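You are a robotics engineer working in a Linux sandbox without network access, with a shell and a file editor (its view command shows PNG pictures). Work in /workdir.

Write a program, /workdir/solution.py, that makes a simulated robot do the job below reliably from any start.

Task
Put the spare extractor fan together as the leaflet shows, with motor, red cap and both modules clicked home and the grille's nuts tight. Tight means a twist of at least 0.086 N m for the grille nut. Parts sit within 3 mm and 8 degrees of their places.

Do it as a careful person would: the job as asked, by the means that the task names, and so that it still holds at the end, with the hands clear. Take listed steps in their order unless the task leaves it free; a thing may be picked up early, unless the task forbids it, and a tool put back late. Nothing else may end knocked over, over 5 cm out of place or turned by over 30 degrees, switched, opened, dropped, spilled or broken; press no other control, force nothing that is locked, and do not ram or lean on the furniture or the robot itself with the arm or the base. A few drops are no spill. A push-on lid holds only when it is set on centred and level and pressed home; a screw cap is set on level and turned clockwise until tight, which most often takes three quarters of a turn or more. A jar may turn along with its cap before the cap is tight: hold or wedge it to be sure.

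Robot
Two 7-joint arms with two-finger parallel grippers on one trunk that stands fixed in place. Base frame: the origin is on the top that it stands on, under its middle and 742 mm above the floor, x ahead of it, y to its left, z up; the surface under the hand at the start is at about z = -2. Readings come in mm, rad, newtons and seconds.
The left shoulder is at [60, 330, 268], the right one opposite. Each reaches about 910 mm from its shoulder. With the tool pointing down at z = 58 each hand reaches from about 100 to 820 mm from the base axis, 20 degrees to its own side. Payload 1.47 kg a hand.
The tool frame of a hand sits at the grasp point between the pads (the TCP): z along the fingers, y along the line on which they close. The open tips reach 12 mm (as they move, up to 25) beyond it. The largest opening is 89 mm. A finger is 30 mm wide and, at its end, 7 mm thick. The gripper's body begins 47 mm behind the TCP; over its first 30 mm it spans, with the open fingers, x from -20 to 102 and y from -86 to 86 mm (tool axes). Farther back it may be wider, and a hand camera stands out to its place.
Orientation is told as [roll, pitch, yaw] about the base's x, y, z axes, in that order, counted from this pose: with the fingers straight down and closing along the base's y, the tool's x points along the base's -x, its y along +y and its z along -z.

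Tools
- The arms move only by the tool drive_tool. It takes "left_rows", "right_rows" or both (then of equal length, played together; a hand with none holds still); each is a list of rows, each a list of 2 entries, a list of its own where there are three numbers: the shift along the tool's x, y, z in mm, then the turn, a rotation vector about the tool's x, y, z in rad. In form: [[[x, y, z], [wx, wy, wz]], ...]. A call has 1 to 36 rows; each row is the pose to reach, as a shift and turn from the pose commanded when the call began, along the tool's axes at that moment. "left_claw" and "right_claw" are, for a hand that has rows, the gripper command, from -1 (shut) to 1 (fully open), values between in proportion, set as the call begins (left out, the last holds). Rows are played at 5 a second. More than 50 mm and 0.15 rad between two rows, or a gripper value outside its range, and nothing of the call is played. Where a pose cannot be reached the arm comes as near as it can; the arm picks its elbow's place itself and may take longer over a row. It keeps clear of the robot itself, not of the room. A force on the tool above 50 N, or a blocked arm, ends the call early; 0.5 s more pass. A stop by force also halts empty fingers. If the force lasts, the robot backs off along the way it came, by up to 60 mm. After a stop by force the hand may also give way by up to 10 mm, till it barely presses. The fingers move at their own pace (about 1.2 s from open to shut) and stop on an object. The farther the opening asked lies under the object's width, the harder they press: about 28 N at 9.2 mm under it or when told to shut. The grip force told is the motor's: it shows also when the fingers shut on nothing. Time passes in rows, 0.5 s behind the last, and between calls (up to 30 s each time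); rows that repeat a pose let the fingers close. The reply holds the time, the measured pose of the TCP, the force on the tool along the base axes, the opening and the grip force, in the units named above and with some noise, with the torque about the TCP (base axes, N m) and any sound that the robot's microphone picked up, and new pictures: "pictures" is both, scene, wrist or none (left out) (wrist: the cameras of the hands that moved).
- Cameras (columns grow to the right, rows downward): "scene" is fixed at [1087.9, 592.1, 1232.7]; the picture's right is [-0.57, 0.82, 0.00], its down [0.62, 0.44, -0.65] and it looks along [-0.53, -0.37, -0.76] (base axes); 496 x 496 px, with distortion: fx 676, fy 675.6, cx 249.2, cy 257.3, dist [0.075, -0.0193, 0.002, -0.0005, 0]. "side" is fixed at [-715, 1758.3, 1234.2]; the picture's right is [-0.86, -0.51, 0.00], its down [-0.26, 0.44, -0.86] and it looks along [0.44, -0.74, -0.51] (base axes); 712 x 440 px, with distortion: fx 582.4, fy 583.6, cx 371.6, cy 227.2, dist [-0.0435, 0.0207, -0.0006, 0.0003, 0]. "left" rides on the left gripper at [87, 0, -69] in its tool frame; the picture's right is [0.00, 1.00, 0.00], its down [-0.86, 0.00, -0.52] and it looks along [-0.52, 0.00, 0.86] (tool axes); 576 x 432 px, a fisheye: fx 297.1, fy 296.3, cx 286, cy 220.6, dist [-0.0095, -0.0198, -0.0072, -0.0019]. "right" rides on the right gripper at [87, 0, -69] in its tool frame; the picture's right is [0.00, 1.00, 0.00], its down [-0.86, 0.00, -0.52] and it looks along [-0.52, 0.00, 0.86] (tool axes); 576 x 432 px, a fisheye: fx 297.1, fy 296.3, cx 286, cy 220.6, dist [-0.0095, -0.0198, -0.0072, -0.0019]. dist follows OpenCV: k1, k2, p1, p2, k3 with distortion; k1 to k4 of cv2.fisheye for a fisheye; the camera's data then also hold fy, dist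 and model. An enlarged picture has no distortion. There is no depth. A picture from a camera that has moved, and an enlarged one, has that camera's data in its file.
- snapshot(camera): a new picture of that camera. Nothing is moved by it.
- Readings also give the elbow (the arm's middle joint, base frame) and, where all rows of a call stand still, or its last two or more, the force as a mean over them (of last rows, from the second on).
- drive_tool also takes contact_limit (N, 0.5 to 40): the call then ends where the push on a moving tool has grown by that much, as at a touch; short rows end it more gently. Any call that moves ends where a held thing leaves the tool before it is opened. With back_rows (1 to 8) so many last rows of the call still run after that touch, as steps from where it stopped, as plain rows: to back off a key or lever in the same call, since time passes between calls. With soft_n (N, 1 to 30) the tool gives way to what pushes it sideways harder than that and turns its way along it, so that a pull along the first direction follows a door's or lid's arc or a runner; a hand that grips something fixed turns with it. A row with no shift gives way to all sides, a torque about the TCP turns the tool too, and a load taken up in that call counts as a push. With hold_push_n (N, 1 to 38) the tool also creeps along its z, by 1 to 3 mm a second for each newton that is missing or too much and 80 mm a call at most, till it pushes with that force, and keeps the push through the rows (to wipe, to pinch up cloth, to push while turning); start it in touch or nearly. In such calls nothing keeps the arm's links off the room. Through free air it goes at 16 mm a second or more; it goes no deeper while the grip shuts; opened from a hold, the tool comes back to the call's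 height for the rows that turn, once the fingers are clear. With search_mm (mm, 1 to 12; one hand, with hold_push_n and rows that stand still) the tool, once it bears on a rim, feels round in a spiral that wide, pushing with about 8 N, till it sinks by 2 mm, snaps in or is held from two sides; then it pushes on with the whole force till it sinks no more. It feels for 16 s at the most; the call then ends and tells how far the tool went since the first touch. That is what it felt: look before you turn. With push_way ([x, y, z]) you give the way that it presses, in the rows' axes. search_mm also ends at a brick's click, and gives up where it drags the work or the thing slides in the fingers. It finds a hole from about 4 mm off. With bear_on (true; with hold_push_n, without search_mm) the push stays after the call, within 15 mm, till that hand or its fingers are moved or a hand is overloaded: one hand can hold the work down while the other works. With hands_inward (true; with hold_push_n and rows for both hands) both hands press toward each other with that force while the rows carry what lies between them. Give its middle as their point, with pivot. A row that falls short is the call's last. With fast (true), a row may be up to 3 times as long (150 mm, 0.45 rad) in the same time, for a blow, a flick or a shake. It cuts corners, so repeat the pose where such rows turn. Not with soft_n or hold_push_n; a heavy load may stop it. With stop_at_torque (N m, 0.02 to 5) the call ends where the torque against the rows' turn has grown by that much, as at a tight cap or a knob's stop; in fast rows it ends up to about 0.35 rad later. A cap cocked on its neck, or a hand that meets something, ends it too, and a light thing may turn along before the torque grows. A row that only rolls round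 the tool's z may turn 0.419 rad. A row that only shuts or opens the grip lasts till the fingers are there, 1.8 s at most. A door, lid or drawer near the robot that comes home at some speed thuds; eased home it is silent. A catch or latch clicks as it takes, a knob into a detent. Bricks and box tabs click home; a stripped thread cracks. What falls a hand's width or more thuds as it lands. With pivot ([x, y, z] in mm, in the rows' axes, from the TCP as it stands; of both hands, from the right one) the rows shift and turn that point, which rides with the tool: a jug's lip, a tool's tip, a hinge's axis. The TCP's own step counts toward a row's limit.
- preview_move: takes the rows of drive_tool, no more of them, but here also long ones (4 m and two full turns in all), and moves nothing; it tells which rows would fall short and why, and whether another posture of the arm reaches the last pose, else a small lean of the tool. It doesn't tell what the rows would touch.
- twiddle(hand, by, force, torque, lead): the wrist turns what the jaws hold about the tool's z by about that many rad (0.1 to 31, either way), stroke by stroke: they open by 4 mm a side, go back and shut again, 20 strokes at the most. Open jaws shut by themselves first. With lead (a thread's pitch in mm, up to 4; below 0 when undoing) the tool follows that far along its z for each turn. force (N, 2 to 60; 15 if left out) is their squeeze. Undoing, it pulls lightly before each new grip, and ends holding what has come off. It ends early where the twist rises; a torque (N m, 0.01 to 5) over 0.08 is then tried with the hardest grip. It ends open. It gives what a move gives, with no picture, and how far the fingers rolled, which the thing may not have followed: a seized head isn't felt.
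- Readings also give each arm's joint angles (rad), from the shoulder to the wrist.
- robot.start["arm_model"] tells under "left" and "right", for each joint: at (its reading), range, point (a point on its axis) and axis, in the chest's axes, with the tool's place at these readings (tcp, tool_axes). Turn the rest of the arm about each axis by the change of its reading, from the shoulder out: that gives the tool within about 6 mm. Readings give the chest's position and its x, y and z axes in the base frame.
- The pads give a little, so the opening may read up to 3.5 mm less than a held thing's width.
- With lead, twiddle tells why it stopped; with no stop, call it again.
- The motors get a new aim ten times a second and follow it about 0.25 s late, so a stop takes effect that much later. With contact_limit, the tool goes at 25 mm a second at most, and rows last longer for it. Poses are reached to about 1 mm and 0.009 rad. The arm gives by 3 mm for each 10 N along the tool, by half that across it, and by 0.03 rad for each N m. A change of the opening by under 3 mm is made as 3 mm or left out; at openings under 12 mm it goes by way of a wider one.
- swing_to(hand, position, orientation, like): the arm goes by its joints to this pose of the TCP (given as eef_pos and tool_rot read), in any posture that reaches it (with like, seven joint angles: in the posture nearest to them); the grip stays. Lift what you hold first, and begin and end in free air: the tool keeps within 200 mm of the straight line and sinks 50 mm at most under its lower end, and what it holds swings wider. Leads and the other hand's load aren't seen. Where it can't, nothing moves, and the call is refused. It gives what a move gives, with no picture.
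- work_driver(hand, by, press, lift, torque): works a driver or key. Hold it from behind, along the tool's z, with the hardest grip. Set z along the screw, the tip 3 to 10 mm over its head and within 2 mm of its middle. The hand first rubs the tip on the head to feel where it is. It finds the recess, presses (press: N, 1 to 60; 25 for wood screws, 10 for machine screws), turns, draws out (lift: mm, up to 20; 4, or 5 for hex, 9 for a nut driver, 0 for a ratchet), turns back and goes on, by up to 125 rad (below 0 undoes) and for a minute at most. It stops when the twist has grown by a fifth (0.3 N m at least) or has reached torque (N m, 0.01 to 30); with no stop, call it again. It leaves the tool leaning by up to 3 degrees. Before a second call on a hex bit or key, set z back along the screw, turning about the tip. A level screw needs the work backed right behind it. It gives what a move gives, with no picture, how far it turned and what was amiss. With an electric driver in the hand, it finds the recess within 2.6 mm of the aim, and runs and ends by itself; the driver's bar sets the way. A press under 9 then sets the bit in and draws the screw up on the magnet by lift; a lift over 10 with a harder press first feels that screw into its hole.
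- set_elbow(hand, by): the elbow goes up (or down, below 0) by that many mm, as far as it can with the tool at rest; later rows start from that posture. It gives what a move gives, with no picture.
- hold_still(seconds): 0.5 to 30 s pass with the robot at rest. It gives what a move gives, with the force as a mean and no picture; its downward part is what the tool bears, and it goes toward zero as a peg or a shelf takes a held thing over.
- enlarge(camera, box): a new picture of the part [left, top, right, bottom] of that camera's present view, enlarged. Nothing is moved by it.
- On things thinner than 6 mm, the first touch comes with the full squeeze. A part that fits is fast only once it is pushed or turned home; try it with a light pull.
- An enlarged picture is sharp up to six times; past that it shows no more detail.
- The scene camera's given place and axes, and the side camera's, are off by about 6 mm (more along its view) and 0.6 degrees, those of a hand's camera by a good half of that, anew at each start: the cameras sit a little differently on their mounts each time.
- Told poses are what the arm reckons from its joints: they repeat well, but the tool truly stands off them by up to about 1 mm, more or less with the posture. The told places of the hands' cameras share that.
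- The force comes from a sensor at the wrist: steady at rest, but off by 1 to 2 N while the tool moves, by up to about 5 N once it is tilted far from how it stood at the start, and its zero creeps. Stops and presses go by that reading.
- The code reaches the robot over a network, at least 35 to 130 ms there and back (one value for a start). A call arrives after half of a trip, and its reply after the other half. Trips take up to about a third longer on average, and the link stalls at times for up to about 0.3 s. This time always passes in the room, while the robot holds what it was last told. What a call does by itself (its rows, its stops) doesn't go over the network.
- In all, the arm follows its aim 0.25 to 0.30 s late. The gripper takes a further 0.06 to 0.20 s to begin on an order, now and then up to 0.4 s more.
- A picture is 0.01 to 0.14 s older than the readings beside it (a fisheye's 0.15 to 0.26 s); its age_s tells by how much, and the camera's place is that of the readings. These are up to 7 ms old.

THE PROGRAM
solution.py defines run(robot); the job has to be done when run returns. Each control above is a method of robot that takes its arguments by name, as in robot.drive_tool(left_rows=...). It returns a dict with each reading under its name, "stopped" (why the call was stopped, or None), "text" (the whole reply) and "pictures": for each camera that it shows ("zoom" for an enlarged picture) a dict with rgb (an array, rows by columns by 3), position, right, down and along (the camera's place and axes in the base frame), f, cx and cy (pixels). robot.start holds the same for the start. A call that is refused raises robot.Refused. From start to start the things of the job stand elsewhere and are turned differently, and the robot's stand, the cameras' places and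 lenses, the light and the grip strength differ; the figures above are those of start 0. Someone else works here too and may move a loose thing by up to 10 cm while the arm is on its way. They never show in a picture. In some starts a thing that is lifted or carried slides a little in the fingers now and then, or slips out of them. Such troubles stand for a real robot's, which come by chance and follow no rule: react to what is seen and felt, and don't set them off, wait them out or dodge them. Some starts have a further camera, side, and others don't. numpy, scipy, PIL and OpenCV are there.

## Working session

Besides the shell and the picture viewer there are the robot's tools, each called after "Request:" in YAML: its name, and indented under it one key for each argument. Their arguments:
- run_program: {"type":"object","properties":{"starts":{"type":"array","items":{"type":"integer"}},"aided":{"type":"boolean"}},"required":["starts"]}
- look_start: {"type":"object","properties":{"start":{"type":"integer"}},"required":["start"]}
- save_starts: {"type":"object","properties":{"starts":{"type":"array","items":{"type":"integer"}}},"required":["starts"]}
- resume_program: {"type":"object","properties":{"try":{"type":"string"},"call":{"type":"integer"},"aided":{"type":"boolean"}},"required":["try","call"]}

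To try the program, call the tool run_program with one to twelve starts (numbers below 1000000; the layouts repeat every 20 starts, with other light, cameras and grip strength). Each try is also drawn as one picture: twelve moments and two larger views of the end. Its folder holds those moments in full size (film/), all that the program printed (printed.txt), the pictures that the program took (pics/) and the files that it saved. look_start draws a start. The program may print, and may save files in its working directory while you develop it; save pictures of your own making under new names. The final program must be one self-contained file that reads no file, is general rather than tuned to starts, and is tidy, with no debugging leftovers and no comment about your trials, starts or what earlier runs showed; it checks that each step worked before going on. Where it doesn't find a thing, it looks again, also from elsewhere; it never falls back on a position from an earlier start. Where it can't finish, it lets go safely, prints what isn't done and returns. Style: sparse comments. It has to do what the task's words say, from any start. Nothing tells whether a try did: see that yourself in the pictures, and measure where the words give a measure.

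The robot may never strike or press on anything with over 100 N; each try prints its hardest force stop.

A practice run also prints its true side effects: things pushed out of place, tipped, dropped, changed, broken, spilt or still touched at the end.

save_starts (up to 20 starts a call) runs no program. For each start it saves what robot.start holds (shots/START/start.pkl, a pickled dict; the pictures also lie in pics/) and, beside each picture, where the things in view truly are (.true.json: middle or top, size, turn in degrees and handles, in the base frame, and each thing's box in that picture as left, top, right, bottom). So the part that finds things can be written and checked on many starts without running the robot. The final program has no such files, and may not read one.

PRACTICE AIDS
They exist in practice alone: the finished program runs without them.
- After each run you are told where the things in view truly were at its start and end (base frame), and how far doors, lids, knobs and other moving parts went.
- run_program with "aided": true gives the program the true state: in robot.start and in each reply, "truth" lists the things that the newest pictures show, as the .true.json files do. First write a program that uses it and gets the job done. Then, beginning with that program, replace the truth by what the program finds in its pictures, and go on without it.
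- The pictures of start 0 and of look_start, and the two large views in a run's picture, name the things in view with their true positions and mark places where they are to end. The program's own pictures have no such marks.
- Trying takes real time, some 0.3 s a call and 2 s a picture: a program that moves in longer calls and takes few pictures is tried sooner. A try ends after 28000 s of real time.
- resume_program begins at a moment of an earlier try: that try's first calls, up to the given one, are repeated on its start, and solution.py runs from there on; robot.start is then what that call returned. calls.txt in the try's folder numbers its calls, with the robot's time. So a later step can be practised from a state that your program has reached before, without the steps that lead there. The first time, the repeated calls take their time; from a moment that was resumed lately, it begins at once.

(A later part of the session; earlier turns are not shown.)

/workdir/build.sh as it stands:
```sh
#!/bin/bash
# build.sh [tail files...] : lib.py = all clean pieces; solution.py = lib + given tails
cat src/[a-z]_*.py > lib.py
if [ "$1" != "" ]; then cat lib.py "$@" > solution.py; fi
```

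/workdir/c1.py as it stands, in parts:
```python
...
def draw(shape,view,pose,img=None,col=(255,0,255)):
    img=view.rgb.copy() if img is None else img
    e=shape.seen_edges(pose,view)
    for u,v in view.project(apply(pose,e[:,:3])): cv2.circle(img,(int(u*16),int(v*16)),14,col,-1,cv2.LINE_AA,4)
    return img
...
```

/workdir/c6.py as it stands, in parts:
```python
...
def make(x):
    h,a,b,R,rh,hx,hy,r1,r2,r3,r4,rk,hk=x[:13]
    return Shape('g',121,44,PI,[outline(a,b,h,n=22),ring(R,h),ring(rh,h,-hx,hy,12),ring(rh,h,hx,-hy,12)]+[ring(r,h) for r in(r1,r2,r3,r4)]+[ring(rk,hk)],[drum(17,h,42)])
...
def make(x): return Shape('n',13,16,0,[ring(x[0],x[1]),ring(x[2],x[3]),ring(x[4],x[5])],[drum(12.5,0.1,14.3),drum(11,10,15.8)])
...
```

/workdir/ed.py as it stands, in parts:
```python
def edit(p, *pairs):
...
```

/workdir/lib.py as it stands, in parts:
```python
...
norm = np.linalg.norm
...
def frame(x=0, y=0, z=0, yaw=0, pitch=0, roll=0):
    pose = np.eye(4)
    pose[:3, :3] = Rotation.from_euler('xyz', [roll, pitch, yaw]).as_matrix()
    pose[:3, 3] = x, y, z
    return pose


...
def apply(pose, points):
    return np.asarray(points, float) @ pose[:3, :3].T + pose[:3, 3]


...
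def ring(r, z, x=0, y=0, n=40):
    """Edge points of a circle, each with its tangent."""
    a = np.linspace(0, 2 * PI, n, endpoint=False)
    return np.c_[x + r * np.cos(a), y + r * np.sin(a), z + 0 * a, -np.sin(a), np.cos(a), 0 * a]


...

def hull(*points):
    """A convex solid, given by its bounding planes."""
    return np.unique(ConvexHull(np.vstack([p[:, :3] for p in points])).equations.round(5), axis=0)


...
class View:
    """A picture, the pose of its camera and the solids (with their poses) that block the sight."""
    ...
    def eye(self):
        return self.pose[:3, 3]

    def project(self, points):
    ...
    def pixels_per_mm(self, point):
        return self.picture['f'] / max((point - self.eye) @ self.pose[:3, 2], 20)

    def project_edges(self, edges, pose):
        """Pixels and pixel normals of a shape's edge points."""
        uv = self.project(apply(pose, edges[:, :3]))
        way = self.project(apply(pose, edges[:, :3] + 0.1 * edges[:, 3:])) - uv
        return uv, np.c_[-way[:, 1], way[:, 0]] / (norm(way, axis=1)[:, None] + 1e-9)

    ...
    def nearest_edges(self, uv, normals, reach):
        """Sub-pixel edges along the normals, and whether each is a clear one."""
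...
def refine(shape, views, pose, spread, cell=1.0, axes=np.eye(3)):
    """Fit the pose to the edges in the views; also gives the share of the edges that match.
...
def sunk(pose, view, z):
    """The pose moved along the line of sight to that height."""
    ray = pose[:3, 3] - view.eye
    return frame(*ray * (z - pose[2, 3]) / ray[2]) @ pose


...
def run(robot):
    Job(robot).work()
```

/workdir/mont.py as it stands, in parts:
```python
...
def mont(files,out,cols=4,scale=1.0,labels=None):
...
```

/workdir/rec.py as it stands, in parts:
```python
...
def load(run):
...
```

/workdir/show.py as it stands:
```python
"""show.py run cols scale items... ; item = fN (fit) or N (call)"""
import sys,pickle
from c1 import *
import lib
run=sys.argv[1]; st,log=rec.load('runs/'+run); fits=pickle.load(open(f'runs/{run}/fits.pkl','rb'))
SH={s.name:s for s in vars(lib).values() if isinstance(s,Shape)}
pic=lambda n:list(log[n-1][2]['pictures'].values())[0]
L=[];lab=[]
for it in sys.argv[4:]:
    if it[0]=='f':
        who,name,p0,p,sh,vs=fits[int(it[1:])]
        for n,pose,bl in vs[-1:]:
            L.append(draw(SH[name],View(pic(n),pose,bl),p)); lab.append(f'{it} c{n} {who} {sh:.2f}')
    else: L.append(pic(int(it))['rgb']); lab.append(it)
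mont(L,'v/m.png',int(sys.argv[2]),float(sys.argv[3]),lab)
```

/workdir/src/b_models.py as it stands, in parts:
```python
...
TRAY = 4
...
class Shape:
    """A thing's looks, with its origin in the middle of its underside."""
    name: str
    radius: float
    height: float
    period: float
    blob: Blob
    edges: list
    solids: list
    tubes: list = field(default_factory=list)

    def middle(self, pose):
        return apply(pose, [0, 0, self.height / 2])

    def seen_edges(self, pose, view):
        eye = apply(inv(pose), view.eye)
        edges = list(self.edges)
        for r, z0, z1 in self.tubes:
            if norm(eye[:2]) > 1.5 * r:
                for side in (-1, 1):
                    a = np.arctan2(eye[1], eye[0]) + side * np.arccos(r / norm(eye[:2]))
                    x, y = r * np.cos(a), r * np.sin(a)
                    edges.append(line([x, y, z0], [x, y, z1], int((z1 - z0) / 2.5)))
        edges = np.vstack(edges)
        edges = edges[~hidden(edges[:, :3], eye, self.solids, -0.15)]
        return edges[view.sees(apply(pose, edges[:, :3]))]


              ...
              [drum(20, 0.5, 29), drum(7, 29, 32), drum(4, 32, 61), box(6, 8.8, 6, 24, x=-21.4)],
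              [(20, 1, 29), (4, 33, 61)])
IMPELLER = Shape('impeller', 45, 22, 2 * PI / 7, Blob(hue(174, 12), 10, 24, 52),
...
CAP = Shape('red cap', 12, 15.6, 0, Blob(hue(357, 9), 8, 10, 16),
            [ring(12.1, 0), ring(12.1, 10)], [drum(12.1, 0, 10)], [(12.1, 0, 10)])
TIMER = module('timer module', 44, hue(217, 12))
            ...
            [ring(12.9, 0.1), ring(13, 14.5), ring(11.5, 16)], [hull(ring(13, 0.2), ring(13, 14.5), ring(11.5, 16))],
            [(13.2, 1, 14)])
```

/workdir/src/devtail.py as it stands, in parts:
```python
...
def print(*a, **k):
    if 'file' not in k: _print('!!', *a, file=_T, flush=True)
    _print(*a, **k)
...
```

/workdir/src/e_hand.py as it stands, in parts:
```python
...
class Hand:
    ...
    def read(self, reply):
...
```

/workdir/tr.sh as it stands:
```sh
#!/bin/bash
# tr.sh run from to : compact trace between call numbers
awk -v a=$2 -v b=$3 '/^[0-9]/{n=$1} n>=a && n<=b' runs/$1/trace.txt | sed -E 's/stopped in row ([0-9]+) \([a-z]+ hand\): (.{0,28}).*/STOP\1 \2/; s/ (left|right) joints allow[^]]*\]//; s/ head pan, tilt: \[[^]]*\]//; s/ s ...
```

```bash
cd /workdir && grep -E "fit .* (look_in_hand|measure_part) nut|height_over_seat .* nut" runs/019_start23/trace.txt; echo; grep -E "fit .* (look_in_hand) nut|height_over_seat .* nut" runs/017_start4/trace.txt; ./tr.sh 019_start31 336 402 110 | grep -v preview
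```

```text
    fit 61 measure_part nut 202.5 -220.3 3.6 0.0 -0.0 -0.0 0.91
    fit 62 measure_part nut 202.5 -220.3 3.6 0.1 -0.0 -0.0 0.92
    fit 63 measure_part nut 202.1 -219.7 3.5 0.2 0.0 -0.0 0.96
    fit 64 measure_part nut 202.1 -219.7 3.5 0.3 0.0 -0.0 0.96
    fit 65 look_in_hand nut 202.3 -219.1 3.6 0.2 0.2 -0.0 0.91
    fit 66 look_in_hand nut 280.6 122.5 103.1 0.2 0.1 61.8 0.83
    fit 67 look_in_hand nut 282.8 122.6 102.3 -0.4 -0.2 61.8 0.95
  # height_over_seat first nut 5.7 rel 0.1 0.0 5.7 0.2 -0.2 59.8
  # height_over_seat first nut 5.7 rel 0.1 0.0 5.7 0.2 -0.2 59.8
  # height_over_seat first nut 5.7 rel 0.1 0.0 5.7 0.2 -0.2 59.8
    fit 75 measure_part nut 236.5 -315.2 3.5 0.1 -0.0 -0.0 0.95
    fit 76 measure_part nut 236.5 -315.1 3.5 0.1 -0.1 -0.0 0.95
    fit 77 measure_part nut 237.1 -314.6 3.7 0.1 -0.1 -0.0 0.96
    fit 78 measure_part nut 237.1 -314.6 3.7 0.2 -0.2 -0.0 0.96
    fit 79 look_in_hand nut 237.6 -315.0 3.7 0.2 -0.0 -0.0 0.97
    fit 80 look_in_hand nut 395.9 -22.5 103.7 -0.4 0.0 106.4 0.96
  # height_over_seat second nut 5.0 rel 0.5 -0.1 5.0 -0.0 0.1 105.0
  # height_over_seat second nut 5.0 rel 0.5 -0.1 5.0 -0.0 0.1 105.0
  # height_over_seat second nut 5.0 rel 0.5 -0.1 5.0 -0.0 0.1 105.0

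    fit 64 look_in_hand nut 245.7 -299.9 -2.8 0.1 0.0 -0.0 0.98
    fit 65 look_in_hand nut 412.4 -155.8 97.0 -0.4 0.3 83.3 0.96
  # height_over_seat first nut 6.3 rel -0.1 0.2 6.3 0.1 0.2 -90.0
  # height_over_seat first nut 6.3 rel -0.1 0.2 6.3 0.1 0.2 -90.0
  # height_over_seat first nut 6.3 rel -0.1 0.2 6.3 0.1 0.2 -90.0
    fit 74 look_in_hand nut 228.2 -396.4 -1.9 0.5 -0.2 -0.0 0.95
    fit 75 look_in_hand nut 323.0 3.2 96.4 -0.4 0.3 113.2 0.76
    fit 76 look_in_hand nut 326.5 2.7 95.1 -1.4 0.8 113.2 0.99
  # height_over_seat second nut 10.5 rel -1.5 0.1 10.5 0.0 0.3 -60.2
  # height_over_seat second nut 5.8 rel 1.1 0.8 5.8 0.2 0.2 -60.1
  # height_over_seat second nut 5.8 rel 1.1 0.8 5.8 0.2 0.2 -60.1
336 R r5 > 230.2 88.9 189.2 | 0.002 0.005 -0.433 F -1.03 0.1 0.02 w 37.6
== take right second nut
337 R r13 claw=1.0 > 334.8 -159.8 300.0 | -0.002 0.182 0.25 F -0.68 -0.12 -0.48 w 88.4
339 R r8 claw=1.0 > 334.7 -300.0 299.7 | -0.002 0.181 -0.19 F -0.65 -0.22 -0.41 w 88.4
    fit 66 find_part nut 389.4 177.1 -1.3 0.0 0.0 0.0 0.21
    fit 67 find_part nut 203.8 -128.9 -1.3 -0.0 0.0 -0.0 0.15
    fit 68 find_part nut 176.5 -286.0 -1.3 0.0 -0.0 -0.0 0.20
    fit 69 find_part nut 431.8 -195.2 -1.3 -0.0 0.0 -0.0 0.16
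    fit 70 find_part nut 373.6 -393.1 -1.3 0.0 0.0 0.0 0.19
346 R r14 claw=1.0 > 335.4 70.2 299.5 | 0.002 0.178 -0.002 F -0.83 0.41 -0.28 w 88.4
348 R r8 claw=1.0 > 335.0 -69.9 300.1 | 0.002 0.178 -0.002 F -0.89 -0.22 -0.13 w 88.4
    fit 71 find_part nut 381.7 406.0 -1.3 0.0 -0.0 -0.0 0.17
    fit 72 find_part nut 200.5 -286.1 -0.9 0.0 0.0 0.0 0.53
    fit 73 find_part nut 373.5 -389.5 -1.3 -0.0 0.0 -0.0 0.22
    fit 74 find_part nut 637.9 62.5 -1.1 0.0 -0.0 -0.0 0.44
    fit 75 find_part nut 156.1 266.2 -1.2 0.0 -0.0 -0.0 0.31
355 R r11 claw=1.0 > 400.2 -330.1 299.8 | -0.003 0.183 -0.302 F -0.81 -0.04 -0.16 w 88.4
357 R r8 claw=1.0 > 400.1 -469.9 300.8 | 0.003 0.182 -0.693 F -1.03 -0.01 -0.07 w 88.4
    fit 76 find_part nut 497.5 -70.3 -1.4 -0.0 0.0 -0.0 0.60
  # best_grip [0. 0.]
361 R r17 claw=1.0 > 496.9 -70.3 188.0 | -0.002 0.0 -0.002 F -0.88 0.49 -0.56 w 88.4
    fit 77 measure_part nut 497.5 -74.8 -1.3 0.0 -0.0 -0.0 0.34
    fit 78 measure_part nut 497.3 -75.1 -0.8 0.0 -0.0 -0.0 0.35
!! Trying the second nut again: the nut is not where it was.
== recover right
363 R r1 claw=1.0 > 497.0 -70.3 188.2 | 0.0 -0.002 -0.002 F -1.2 0.42 -0.08 w 88.4
364 R r3 > 496.9 -70.2 190.4 | 0.0 -0.002 -0.002 F -1.32 0.19 -0.19 w 88.4
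== take right second nut
365 R r11 claw=1.0 > 335.3 -160.2 299.9 | 0.002 0.181 0.257 F -1.48 0.11 -0.24 Tz 0.03 w 88.4
367 R r8 claw=1.0 > 334.6 -299.4 300.2 | 0.003 0.176 -0.189 F -0.98 -0.24 -0.21 w 88.4
    fit 79 find_part nut 390.2 176.8 -1.3 -0.0 -0.0 0.0 0.18
    fit 80 find_part nut 204.7 -129.3 -1.3 -0.0 -0.0 0.0 0.16
    fit 81 find_part nut 176.6 -286.2 -1.4 -0.0 -0.0 0.0 0.21
    fit 82 find_part nut 431.8 -195.5 -1.3 -0.0 0.0 -0.0 0.20
    fit 83 find_part nut 169.7 -232.0 -1.3 -0.0 0.0 -0.0 0.21
374 R r14 claw=1.0 > 334.9 70.1 299.7 | -0.002 0.185 0.0 F -0.76 0.04 -0.05 w 88.4
376 R r8 claw=1.0 > 334.9 -69.7 300.0 | -0.002 0.185 0.0 F -0.91 -0.12 -0.38 w 88.4
    fit 84 find_part nut 200.8 -285.8 -0.8 -0.1 0.1 -0.0 0.54
    fit 85 find_part nut 381.9 405.4 -1.3 0.0 -0.0 -0.0 0.17
    fit 86 find_part nut 638.9 58.5 -1.1 0.0 -0.0 -0.0 0.48
    fit 87 find_part nut 157.6 265.0 -1.4 0.0 0.0 0.0 0.36
    fit 88 find_part nut 373.1 -389.8 -1.3 0.0 -0.0 -0.0 0.23
383 R r11 claw=1.0 > 400.7 -330.2 300.0 | 0.002 0.18 -0.302 F -0.96 -0.25 -0.14 w 88.4
385 R r8 claw=1.0 > 400.0 -470.0 299.7 | 0.0 0.181 -0.688 F -0.53 -0.1 -0.21 w 88.4
    fit 89 find_part nut 496.0 -71.2 -1.4 -0.0 0.0 -0.0 0.50
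    fit 90 find_part nut 432.9 -198.1 -1.3 0.0 0.0 0.0 0.16
    fit 91 find_part nut 510.2 -45.9 -1.2 0.0 -0.0 -0.0 0.59
    fit 92 find_part nut 375.7 -395.2 -1.3 0.0 -0.0 -0.0 0.29
    fit 93 find_part nut 356.8 -150.1 -1.3 -0.0 -0.0 0.0 0.12
392 R r14 claw=1.0 > 300.3 -99.7 299.5 | 0.0 0.182 0.002 F -0.98 0.46 -0.36 w 88.4
394 R r8 claw=1.0 > 299.8 -239.4 299.9 | 0.0 0.182 0.002 F -0.89 0.02 -0.29 w 88.4
    fit 94 find_part nut 682.0 -241.4 -1.4 0.0 -0.0 -0.0 0.08
    fit 95 find_part nut 686.5 -285.0 -1.2 -0.0 0.0 -0.0 0.06
    fit 96 find_part nut 384.6 379.0 -1.5 0.0 0.0 0.0 0.12
    fit 97 find_part nut 392.9 321.9 -1.4 -0.0 0.0 -0.0 0.11
    fit 98 find_part nut 412.3 350.9 -1.3 -0.0 -0.0 0.0 0.07
401 R r16 claw=1.0 > 335.1 199.9 300.0 | 0.0 0.182 0.002 F -0.35 0.74 -0.25 w 88.4
```

```bash
cd /workdir && python3 show.py 019_start31 3 0.8 338 340 f68 f72 f76 f91 && cp v/m.png v/m2.png && python3 show.py 019_start23 3 0.7 f65 f66 f67 f79 f80
```

```text
(no output)
```

View /workdir/v/m2.png

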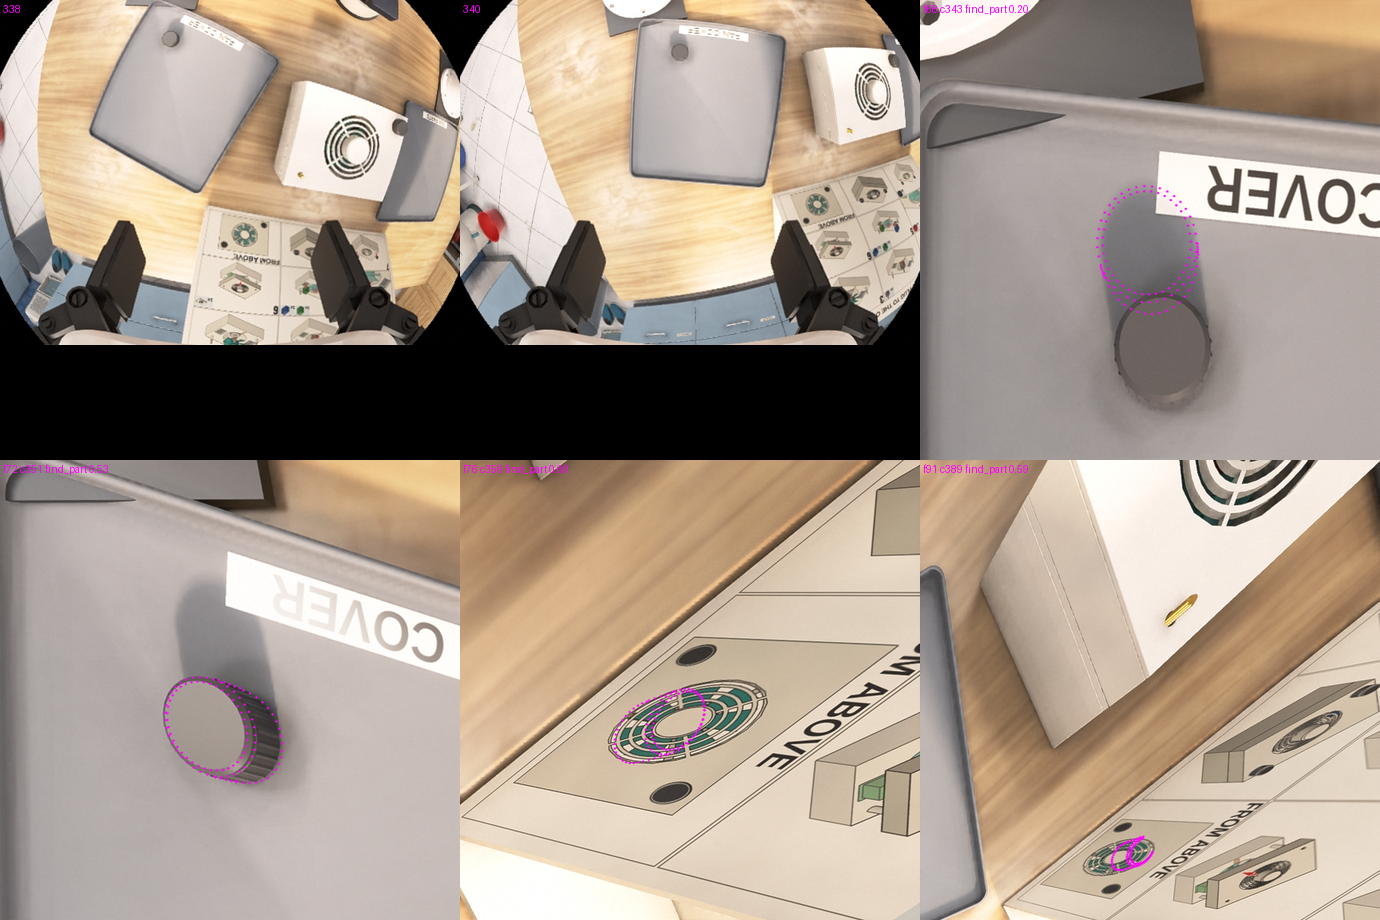

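View /workdir/v/m.png

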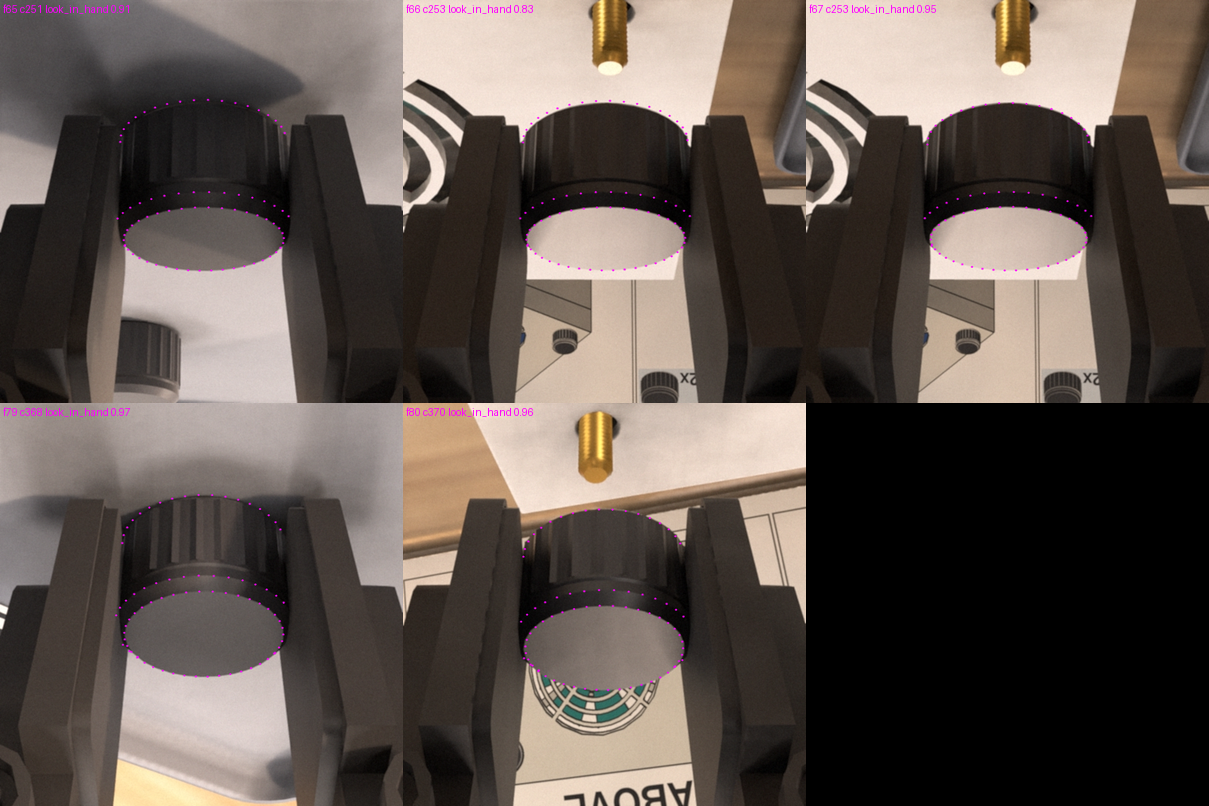

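```bash
cd /workdir && cat c1.py rec.py fitdim.py | head -90; cat c7.py; for r in 21 23 25 26 27 31 33; do grep -E "fit .* look_in_hand red cap" runs/019_start$r/trace.txt | awk -v r=$r '{printf "%s:f%s(%s) ", r,$2,$NF}'; done
```

```text
import rec, time
from lib import *
from mont import mont
np.set_printoptions(precision=2,suppress=True,linewidth=160)
def views_of(run):
    st,log=rec.load(run)
    class R: start=st
    hands={n:Hand(R,n) for n in ('left','right')}
    out=[]
    for n,kw,r in log:
        if 'left_eef_pos' in r:
            for h in hands.values(): h.read(r)
        if n in('snapshot','enlarge'):
            h=hands[kw['camera']]
            v=h.view(list(r['pictures'].values())[0]); v.hand=h.name; v.kind=n; v.tool=h.tool; v.opening=h.opening; v.truth=r.get('truth')
            out.append(v)
    return st,log,out
def truth(st,log):
    T={}
    for r in [st]+[l[2] for l in log]:
        for t in r.get('truth',[]) or []:
            k=t['name']
            if 'nut' in k:
                if k in T and norm(np.subtract(T[k]['centre'],t['centre']))>20: k+='2'
            T.setdefault(k,t)
    return {k:frame(t['centre'][0],t['centre'][1],t['foot_top_z'][0],np.radians(t['yaw']+90)) for k,t in T.items() if 'foot_top_z' in t}
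def draw(shape,view,pose,img=None,col=(255,0,255)):
    img=view.rgb.copy() if img is None else img
    e=shape.seen_edges(pose,view)
    for u,v in view.project(apply(pose,e[:,:3])): cv2.circle(img,(int(u*16),int(v*16)),14,col,-1,cv2.LINE_AA,4)
    return img
def p6(p): return np.r_[p[:3,3],np.degrees(Rotation.from_matrix(p[:3,:3]).as_euler('xyz'))]
if __name__=='__main__':
  for s in (0,2,4,5,7,9,11,12,14,18,19):
    st,log,V=views_of(f'runs/008_start{s}')
    T=truth(st,log); H=T['spare fan housing']
    print(s,p6(H), list(T) if s==0 else '')
    for v in V:
        if v.kind!='enlarge': continue
        t=time.time()
        g=frame(6,-5,0)@H@frame(yaw=0.05)
        p=search(HOUSING,v,turned(HOUSING,g,0.3,2.5),25,2.5)
        t1=time.time()
        p,sh=refine(HOUSING,[v],p,[10,10,10,.03,.03,.1],cell=2.5)
        print('  ',v.hand,p6(p),round(sh,2),round(t1-t,2),round(time.time()-t1,2))
"""dev: load recorded runs"""
import pickle, glob, json, os, numpy as np
from PIL import Image
def load(run):
    st, log = pickle.load(open(run + '/log.pkl', 'rb'))
    files = sorted(f for f in glob.glob(run + '/pics/*.png') if not os.path.basename(f).startswith('000'))
    for c in st['pictures']:
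        f = f'{run}/pics/000_{c}.png'
        if os.path.exists(f): st['pictures'][c]['rgb'] = np.array(Image.open(f).convert('RGB'))
    k = 0
    for name, kw, r in log:
        for c, p in r['pictures'].items():
            if k < len(files):
                p['file'] = files[k]; p['rgb'] = np.array(Image.open(files[k]).convert('RGB'))
            k += 1
    return st, log
from c1 import *
def fitdims(make, x0, items, prior, reaches=(2,1.5,1,0.6,0.5,0.4)):
    """make(x)->shape ; items: list of (view, posefn(x))"""
    x=np.array(x0,float)
    for reach in reaches:
        M=[]
        S=make(x); allE=np.vstack(S.edges)
        for v,pf in items:
            p=pf(x); eye=apply(inv(p),v.eye)
            vis=~hidden(allE[:,:3],eye,S.solids,-0.15)&v.sees(apply(p,allE[:,:3]))
            idx=np.flatnonzero(vis); uv,n=v.project_edges(allE[idx],p); d=v.pixels_per_mm(S.middle(p))
            f,c=v.nearest_edges(uv,n,max(2,reach*d)); M.append((v,pf,idx[c],f[c],n[c],d))
        def res(x):
            A=np.vstack(make(x).edges)[:,:3]
            return np.concatenate([((v.project(apply(pf(x),A[i]))-f)*n).sum(1)/d/0.2 for v,pf,i,f,n,d in M]+[(x-x0)/prior])
        s=least_squares(res,x,loss='cauchy',f_scale=max(1,reach*2),max_nfev=15); x=s.x
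    print('median mm',np.median(abs(s.fun))*0.2, 'share',(abs(s.fun)<2).mean())
    return x
import sys,pickle,lib
from c1 import *
from arm import layout
SH={s.name:s for s in vars(lib).values() if isinstance(s,Shape)}
TN={'housing':'spare fan housing','motor':'fan motor','impeller':'fan impeller','red cap':'impeller cap','timer module':'timer module','damp sensor module':'damp sensor module','grille':'fan grille'}
for run in sys.argv[1:]:
    s=int(run.split('start')[1]); T=layout(s%20)
    st,log=rec.load('runs/'+run); fits=pickle.load(open(f'runs/{run}/fits.pkl','rb')); seen=set(); o=[]; last=None
    for who,name,p0,p,sh,vs in fits:
        n,pose,bl=vs[-1]
        if n in seen or name in('nut','motor'): continue
        seen.add(n); t=T[TN[name]]
        if p[2,3]>20 or who in('find_housing','locate_housing'): continue
        if name=='housing' and n>30: break
        v=View(list(log[n-1][2]['pictures'].values())[0],pose,bl); S=SH[name]
        q=search(S,v,[sunk(p,v,t['foot_top_z'][0])],5,0.7); q,sh=refine(S,[v],q,[3,3,3,.01,.01,.05],0.7)
        z=q[2,3]-t['foot_top_z'][0]; m=sunk(frame(*S.middle(q)),v,t['foot_top_z'][0]+S.height/2)
        d=m[:2,3]-t['centre'][:2]; r=pose[:2,0]; 
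        if name!=last: o.append('\n '+name[:6]); last=name
        o.append(f'| d{norm(q[:3,3]-v.eye):.0f} fw{d@[-r[1],r[0]]:+.1f} rt{d@r:+.1f} z{z:+.1f} {sh:.2f}')
    print(run,*o)
21:f26(0.94) 21:f27(0.92) 23:f26(0.98) 23:f27(0.94) 25:f26(0.92) 25:f27(0.96) 26:f26(0.94) 26:f27(0.90) 27:f27(0.89) 27:f28(0.96) 31:f26(1.00) 31:f27(0.94) 33:f27(0.94) 33:f28(0.88) 
```

```bash
cd /workdir && cat > d1.py <<'EOF'
"""collect all recorded fits with their views"""
import sys,pickle,glob,lib
from c1 import *
SH={s.name:s for s in vars(lib).values() if isinstance(s,Shape)}
def fits_of(run):
    st,log=rec.load(run); out=[]
    for i,(who,name,p0,p,sh,vs) in enumerate(pickle.load(open(run+'/fits.pkl','rb'))):
        n,pose,bl=vs[-1]
        v=View(list(log[n-1][2]['pictures'].values())[0],pose,bl)
        out.append(dict(i=i,who=who,name=name,p0=p0,p=p,sh=sh,n=n,v=v,tool=bl[0][1],run=run[5:]))
    return out
if __name__=='__main__':
    A=[f for r in sorted(glob.glob('runs/019_start*')) for f in fits_of(r) if f['who'] in('look_in_hand','measure_part','find_part')]
    pickle.dump(A,open('/tmp/A.pkl','wb'))
    L=[f for f in A if f['name']=='red cap' and f['who']=='look_in_hand' and f['p'][2,3]>50][:3]+[f for f in A if f['name']=='nut' and f['who']=='look_in_hand' and f['p'][2,3]>50][::4][:3]
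    mont([draw(SH[f['name']],f['v'],f['p'])[100:440,120:460] for f in L],'v/m.png',3,1.3,[f['run'] for f in L])
EOF
python3 d1.py; cat mont.py
```

```text
import sys
from PIL import Image, ImageDraw
def mont(files,out,cols=4,scale=1.0,labels=None):
    ims=[Image.open(f).convert('RGB') if isinstance(f,str) else Image.fromarray(f) for f in files]
    w=max(i.width for i in ims);h=max(i.height for i in ims)
    w=int(w*scale);h=int(h*scale)
    rows=(len(ims)+cols-1)//cols
    M=Image.new('RGB',(w*cols,h*rows))
    for k,i in enumerate(ims):
        i=i.resize((int(i.width*scale),int(i.height*scale)),Image.LANCZOS)
        ImageDraw.Draw(i).text((3,3),labels[k] if labels else (files[k][-30:] if isinstance(files[k],str) else str(k)),fill=(255,0,255))
        M.paste(i,((k%cols)*w,(k//cols)*h))
    M.save(out)
if __name__=='__main__':
    mont(sys.argv[4:],sys.argv[1],int(sys.argv[2]),float(sys.argv[3]))
```

View /workdir/v/m.png

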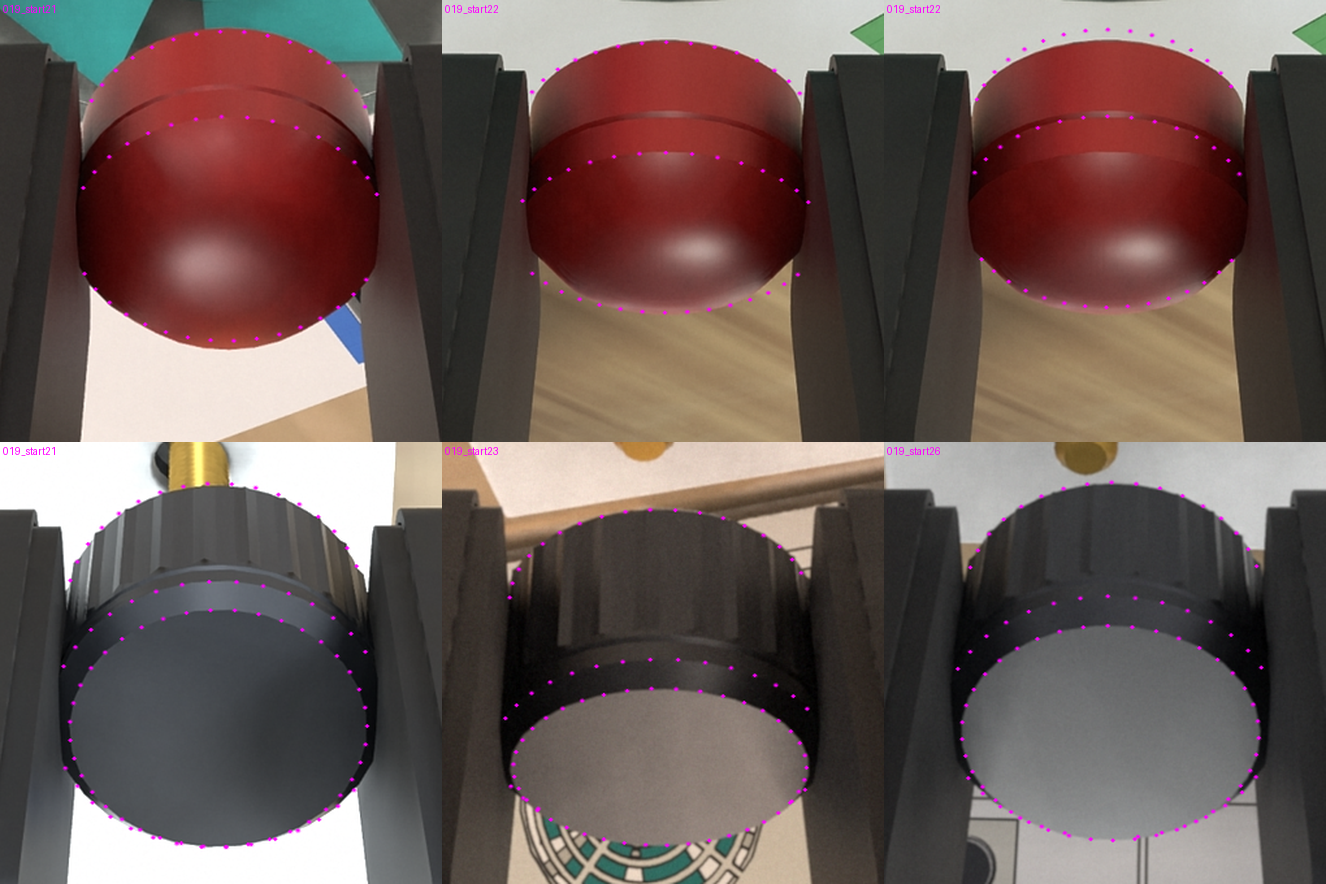

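```bash
cd /workdir && cp -r src src_bak2 && cat > /tmp/e.py <<'EOF'
from ed import edit
edit('src/a_geom.py', '''def hull(*points):''', '''def wall(r, z0, z1):
    """The profile of a round surface: rows of radius, height and the slope of its normal."""
    return np.array([[r, z, 0] for z in np.linspace(z0, z1, int((z1 - z0) / 2))])


def dome(r, z, least_angle):
    return np.array([[r * np.cos(a), z + r * np.sin(a), np.tan(a)] for a in np.arange(least_angle, 1.4, 0.04)])


def contour(profile, eye):
    """Edge points where the sight from the eye grazes a round surface."""
    cosine = (profile[:, 0] + (profile[:, 1] - eye[2]) * profile[:, 2]) / (norm(eye[:2]) + 1e-9)
    grazed = (cosine > -1) & (cosine < 0.7)
    r, z, slope = np.tile(profile[grazed].T, 2)
    a = np.arctan2(eye[1], eye[0]) + np.outer([-1, 1], np.arccos(cosine[grazed])).ravel()
    points = np.c_[r * np.cos(a), r * np.sin(a), z]
    along = np.cross(np.c_[np.cos(a), np.sin(a), slope], points - eye)
    return np.c_[points, along / norm(along, axis=1)[:, None]]


def hull(*points):''')
edit('src/b_models.py', '''    tubes: list = field(default_factory=list)''', '''    profiles: list = field(default_factory=list)''',
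 ('        edges = list(self.edges)', '        edges = np.vstack(edges)\n'), '''        edges = np.vstack(self.edges + [contour(profile, eye) for profile in self.profiles])\n''',
 '[(20, 1, 29), (4, 33, 61)]', '[wall(20, 4, 26), wall(4, 36, 58)]',
 '[(12.1, 0, 10)]', '[wall(12.1, 1, 9)]', '[(13.2, 1, 14)]', '[wall(13.2, 2, 13)]')
EOF
cat ed.py; PYTHONPATH=. python3 /tmp/e.py; ./build.sh; sed -n '/def seen_edges/,/^def module/p' lib.py
```

```text
def edit(p, *pairs):
    s = open(p).read()
    for a, b in zip(pairs[::2], pairs[1::2]):
        if isinstance(a, tuple):
            assert s.count(a[0]) == 1, (s.count(a[0]), a[0])
            i = s.index(a[0]); k = s.index(a[1], i + 1); s = s[:i] + b + s[k:]
        else:
            assert s.count(a) == 1, (s.count(a), a)
            s = s.replace(a, b)
    open(p, 'w').write(s)
    def seen_edges(self, pose, view):
        eye = apply(inv(pose), view.eye)
        edges = np.vstack(self.edges + [contour(profile, eye) for profile in self.profiles])
        edges = np.vstack(edges)
        edges = edges[~hidden(edges[:, :3], eye, self.solids, -0.15)]
        return edges[view.sees(apply(pose, edges[:, :3]))]


def module(name, length, cue):
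```

```bash
cd /workdir && sed -i '/^        edges = np.vstack(edges)$/d' src/b_models.py && ./build.sh && cat > d2.py <<'EOF'
"""refit dimensions of round parts; poses snapped to tray level"""
import pickle,re,sys
from c1 import *
A=pickle.load(open('/tmp/A.pkl','rb'))
def tables(run):
    return {m[0]:float(m[1]) for m in re.findall(r'# calibrate (\w+) mount .* housing \S+ \S+ (\S+)',open(f'runs/{run}/trace.txt').read())}
def items(name,hand):
    out=[];seen=set()
    for f in A:
        if f['name']==name and f['who']!='find_part' and f['p'][2,3]<30 and f['sh']>0.6 and (f['run'],f['n']) not in seen:
            seen.add((f['run'],f['n'])); out.append((f['v'],sunk(frame(*f['p'][:3,3]),f['v'],tables(f['run'])[hand]+TRAY),f))
    return out
def fitd(make,x0,I):
    x=np.array(x0,float); P=[p for v,p,f in I]
    for it,reach in enumerate((1,0.8,0.6,0.5,0.4,0.4,0.4)):
        S=make(x); P=[refine(S,[v],p,[1,1,0.01,.003,.003,0],0.6)[0] for (v,_,_),p in zip(I,P)]
        M=[]
        for (v,_,_),p in zip(I,P):
            e=S.seen_edges(p,v); uv,n=v.project_edges(e,p); d=v.pixels_per_mm(S.middle(p)); f,c=v.nearest_edges(uv,n,max(2,reach*d))
            M.append((v,p,e[c],f[c],n[c],d))
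        J=[];R=[]
        for v,p,e,f,n,d in M:
            r=lambda pts:((v.project(apply(p,pts))-f)*n).sum(1)/d
            r0=r(e[:,:3]); cols=[]
            for k in range(len(x)): cols.append((r(e[:,:3]+0.01*make.grad(x,k,e[:,:3]))-r0)/0.01)
            B=np.column_stack([(r(e[:,:3]+0.01*a)-r0)/0.01 for a in np.eye(3)[:2]]); w=1/np.sqrt(1+(r0/(0.4*reach))**2)
            Q=np.linalg.qr(B*w[:,None])[0]; C=np.column_stack(cols)*w[:,None]; r0=r0*w
            J.append(C-Q@(Q.T@C)); R.append(r0-Q@(Q.T@r0))
        J=np.vstack(J);R=np.concatenate(R)
        x=x-np.linalg.solve(J.T@J+0.5*np.eye(len(x)),J.T@R); print(x,np.median(abs(R)).round(3))
    S=make(x); o=[]
    for (v,p,f) in I:
        q,sh=refine(S,[v],p,[4,4,4,.005,.005,0],1); o.append(f"{f['who'][0]}{q[2,3]-p[2,3]:+.1f}/{sh:.2f}")
    print(*o)
    return x
def radial(P): return np.c_[P[:,:2]/norm(P[:,:2],axis=1)[:,None],0*P[:,0]]
def on(P,r,z): return ((abs(norm(P[:,:2],axis=1)-r)<1e-6)&(abs(P[:,2]-z)<1e-6))[:,None]
Z=np.array([0,0,1.])
def cap(x):
    r0,z0,r1,z1,r2,z2,R,zc,rw=x
    return Shape('red cap',12,15.6,0,None,[ring(r0,z0),ring(r1,z1),ring(r2,z2)],[hull(ring(min(r0,r1,r2),z0),ring(min(r0,r1,r2),z2),ring(7,zc+np.sqrt(R*R-49)-0.1),ring(2,zc+R-0.3))],[wall(rw,1.01,9.01),dome(R,zc,0.75)])
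def g(x,k,P):
    if k<6: return on(P,*x[k//2*2:k//2*2+2])*(Z if k%2 else radial(P))
    if k==8: return (abs(norm(P[:,:2],axis=1)-x[8])<1e-6)[:,None]*radial(P)
    q=P-x[7]*Z; return (abs(norm(q,axis=1)-x[6])<1e-6)[:,None]*(q/x[6] if k==6 else Z)
cap.grad=g
def nut(x):
    r0,z0,r1,z1,r2,z2,rw=x
    return Shape('nut',13,16,0,None,[ring(r0,z0),ring(r1,z1),ring(r2,z2)],[hull(ring(r0,z0),ring(r1,z1),ring(r2,z2))],[wall(rw,2,13)])
def g2(x,k,P):
    if k<6: return on(P,*x[k//2*2:k//2*2+2])*(Z if k%2 else radial(P))
    return (abs(norm(P[:,:2],axis=1)-x[6])<1e-6)[:,None]*radial(P)
nut.grad=g2
fitd(cap,[12.01,0,12.02,7,12.03,10,15.7,-0.1,12.04],items('red cap','left'))
fitd(nut,[12.8,0.1,13,14.5,11.5,16,13.2],items('nut','right'))
EOF
python3 d2.py
```

```text
[12.04  0.31 12.    7.6  12.02 10.8  15.89  0.52 11.99] 0.107
[12.02  0.64 12.03  7.97 12.   11.11 15.65  1.15 11.97] 0.04
[12.01  0.74 12.07  8.13 11.99 11.18 15.41  1.56 11.97] 0.038
[12.    0.74 12.11  8.19 11.98 11.19 15.21  1.85 11.97] 0.036
[12.    0.71 12.14  8.2  11.98 11.16 15.06  2.04 11.98] 0.036
[12.    0.7  12.17  8.22 11.98 11.15 14.91  2.23 11.98] 0.035
[12.    0.68 12.2   8.23 11.98 11.14 14.77  2.41 11.98] 0.036
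m-0.4/0.99 m-0.2/0.99 l+0.1/0.96 m-0.0/1.00 m+0.3/0.99 l+0.2/0.94 m-0.1/0.96 m+0.1/0.98 l+0.5/0.97 m-0.2/1.00 m-0.3/0.96 l-0.5/0.99 m+0.4/0.96 m-0.4/0.99 l-0.2/1.00 m+0.4/0.98 m+0.1/1.00 l+0.3/1.00 m+0.8/0.98 m+0.4/0.98 l+0.2/0.99 m-0.5/0.97 m-0.4/0.99 l-0.0/1.00
[12.95 -0.1  13.03 14.29 11.53 15.89 13.31] 0.055
[12.99 -0.   13.01 14.34 11.52 15.94 13.31] 0.048
[13.    0.13 13.   14.44 11.5  16.02 13.31] 0.042
[13.    0.19 12.99 14.49 11.49 16.05 13.31] 0.037
[12.99  0.23 12.98 14.52 11.49 16.08 13.31] 0.033
[12.99  0.24 12.98 14.53 11.49 16.09 13.31] 0.032
[12.99  0.24 12.98 14.53 11.49 16.09 13.31] 0.032
m+0.1/0.93 m+0.1/0.95 l-0.1/0.94 m-0.1/0.99 m+0.2/0.97 l-0.3/1.00 m-0.2/0.94 m-0.5/0.96 l-0.5/0.92 m-0.3/0.95 m-0.2/0.96 l-0.2/0.97 m-0.1/0.97 m+0.3/0.96 l+0.4/0.93 m+0.1/0.98 m+0.4/0.97 l+0.2/0.91 m-0.4/0.94 m+0.0/0.95 l+0.2/0.95 m+0.0/0.85 m+0.1/0.98 l-0.1/0.92 m+0.5/0.96 m-0.1/0.98 l-0.1/0.98 m+0.2/0.95 m-0.2/0.93 l-0.1/0.99 m-0.1/0.94 m+0.2/0.98 l-0.1/0.99 m+0.1/0.95 m+0.3/0.88 l+0.2/0.95 m-0.1/0.98 m-0.2/0.97 l-0.1/0.98 m-0.1/0.96 m-0.2/0.99 l-0.0/0.99
```

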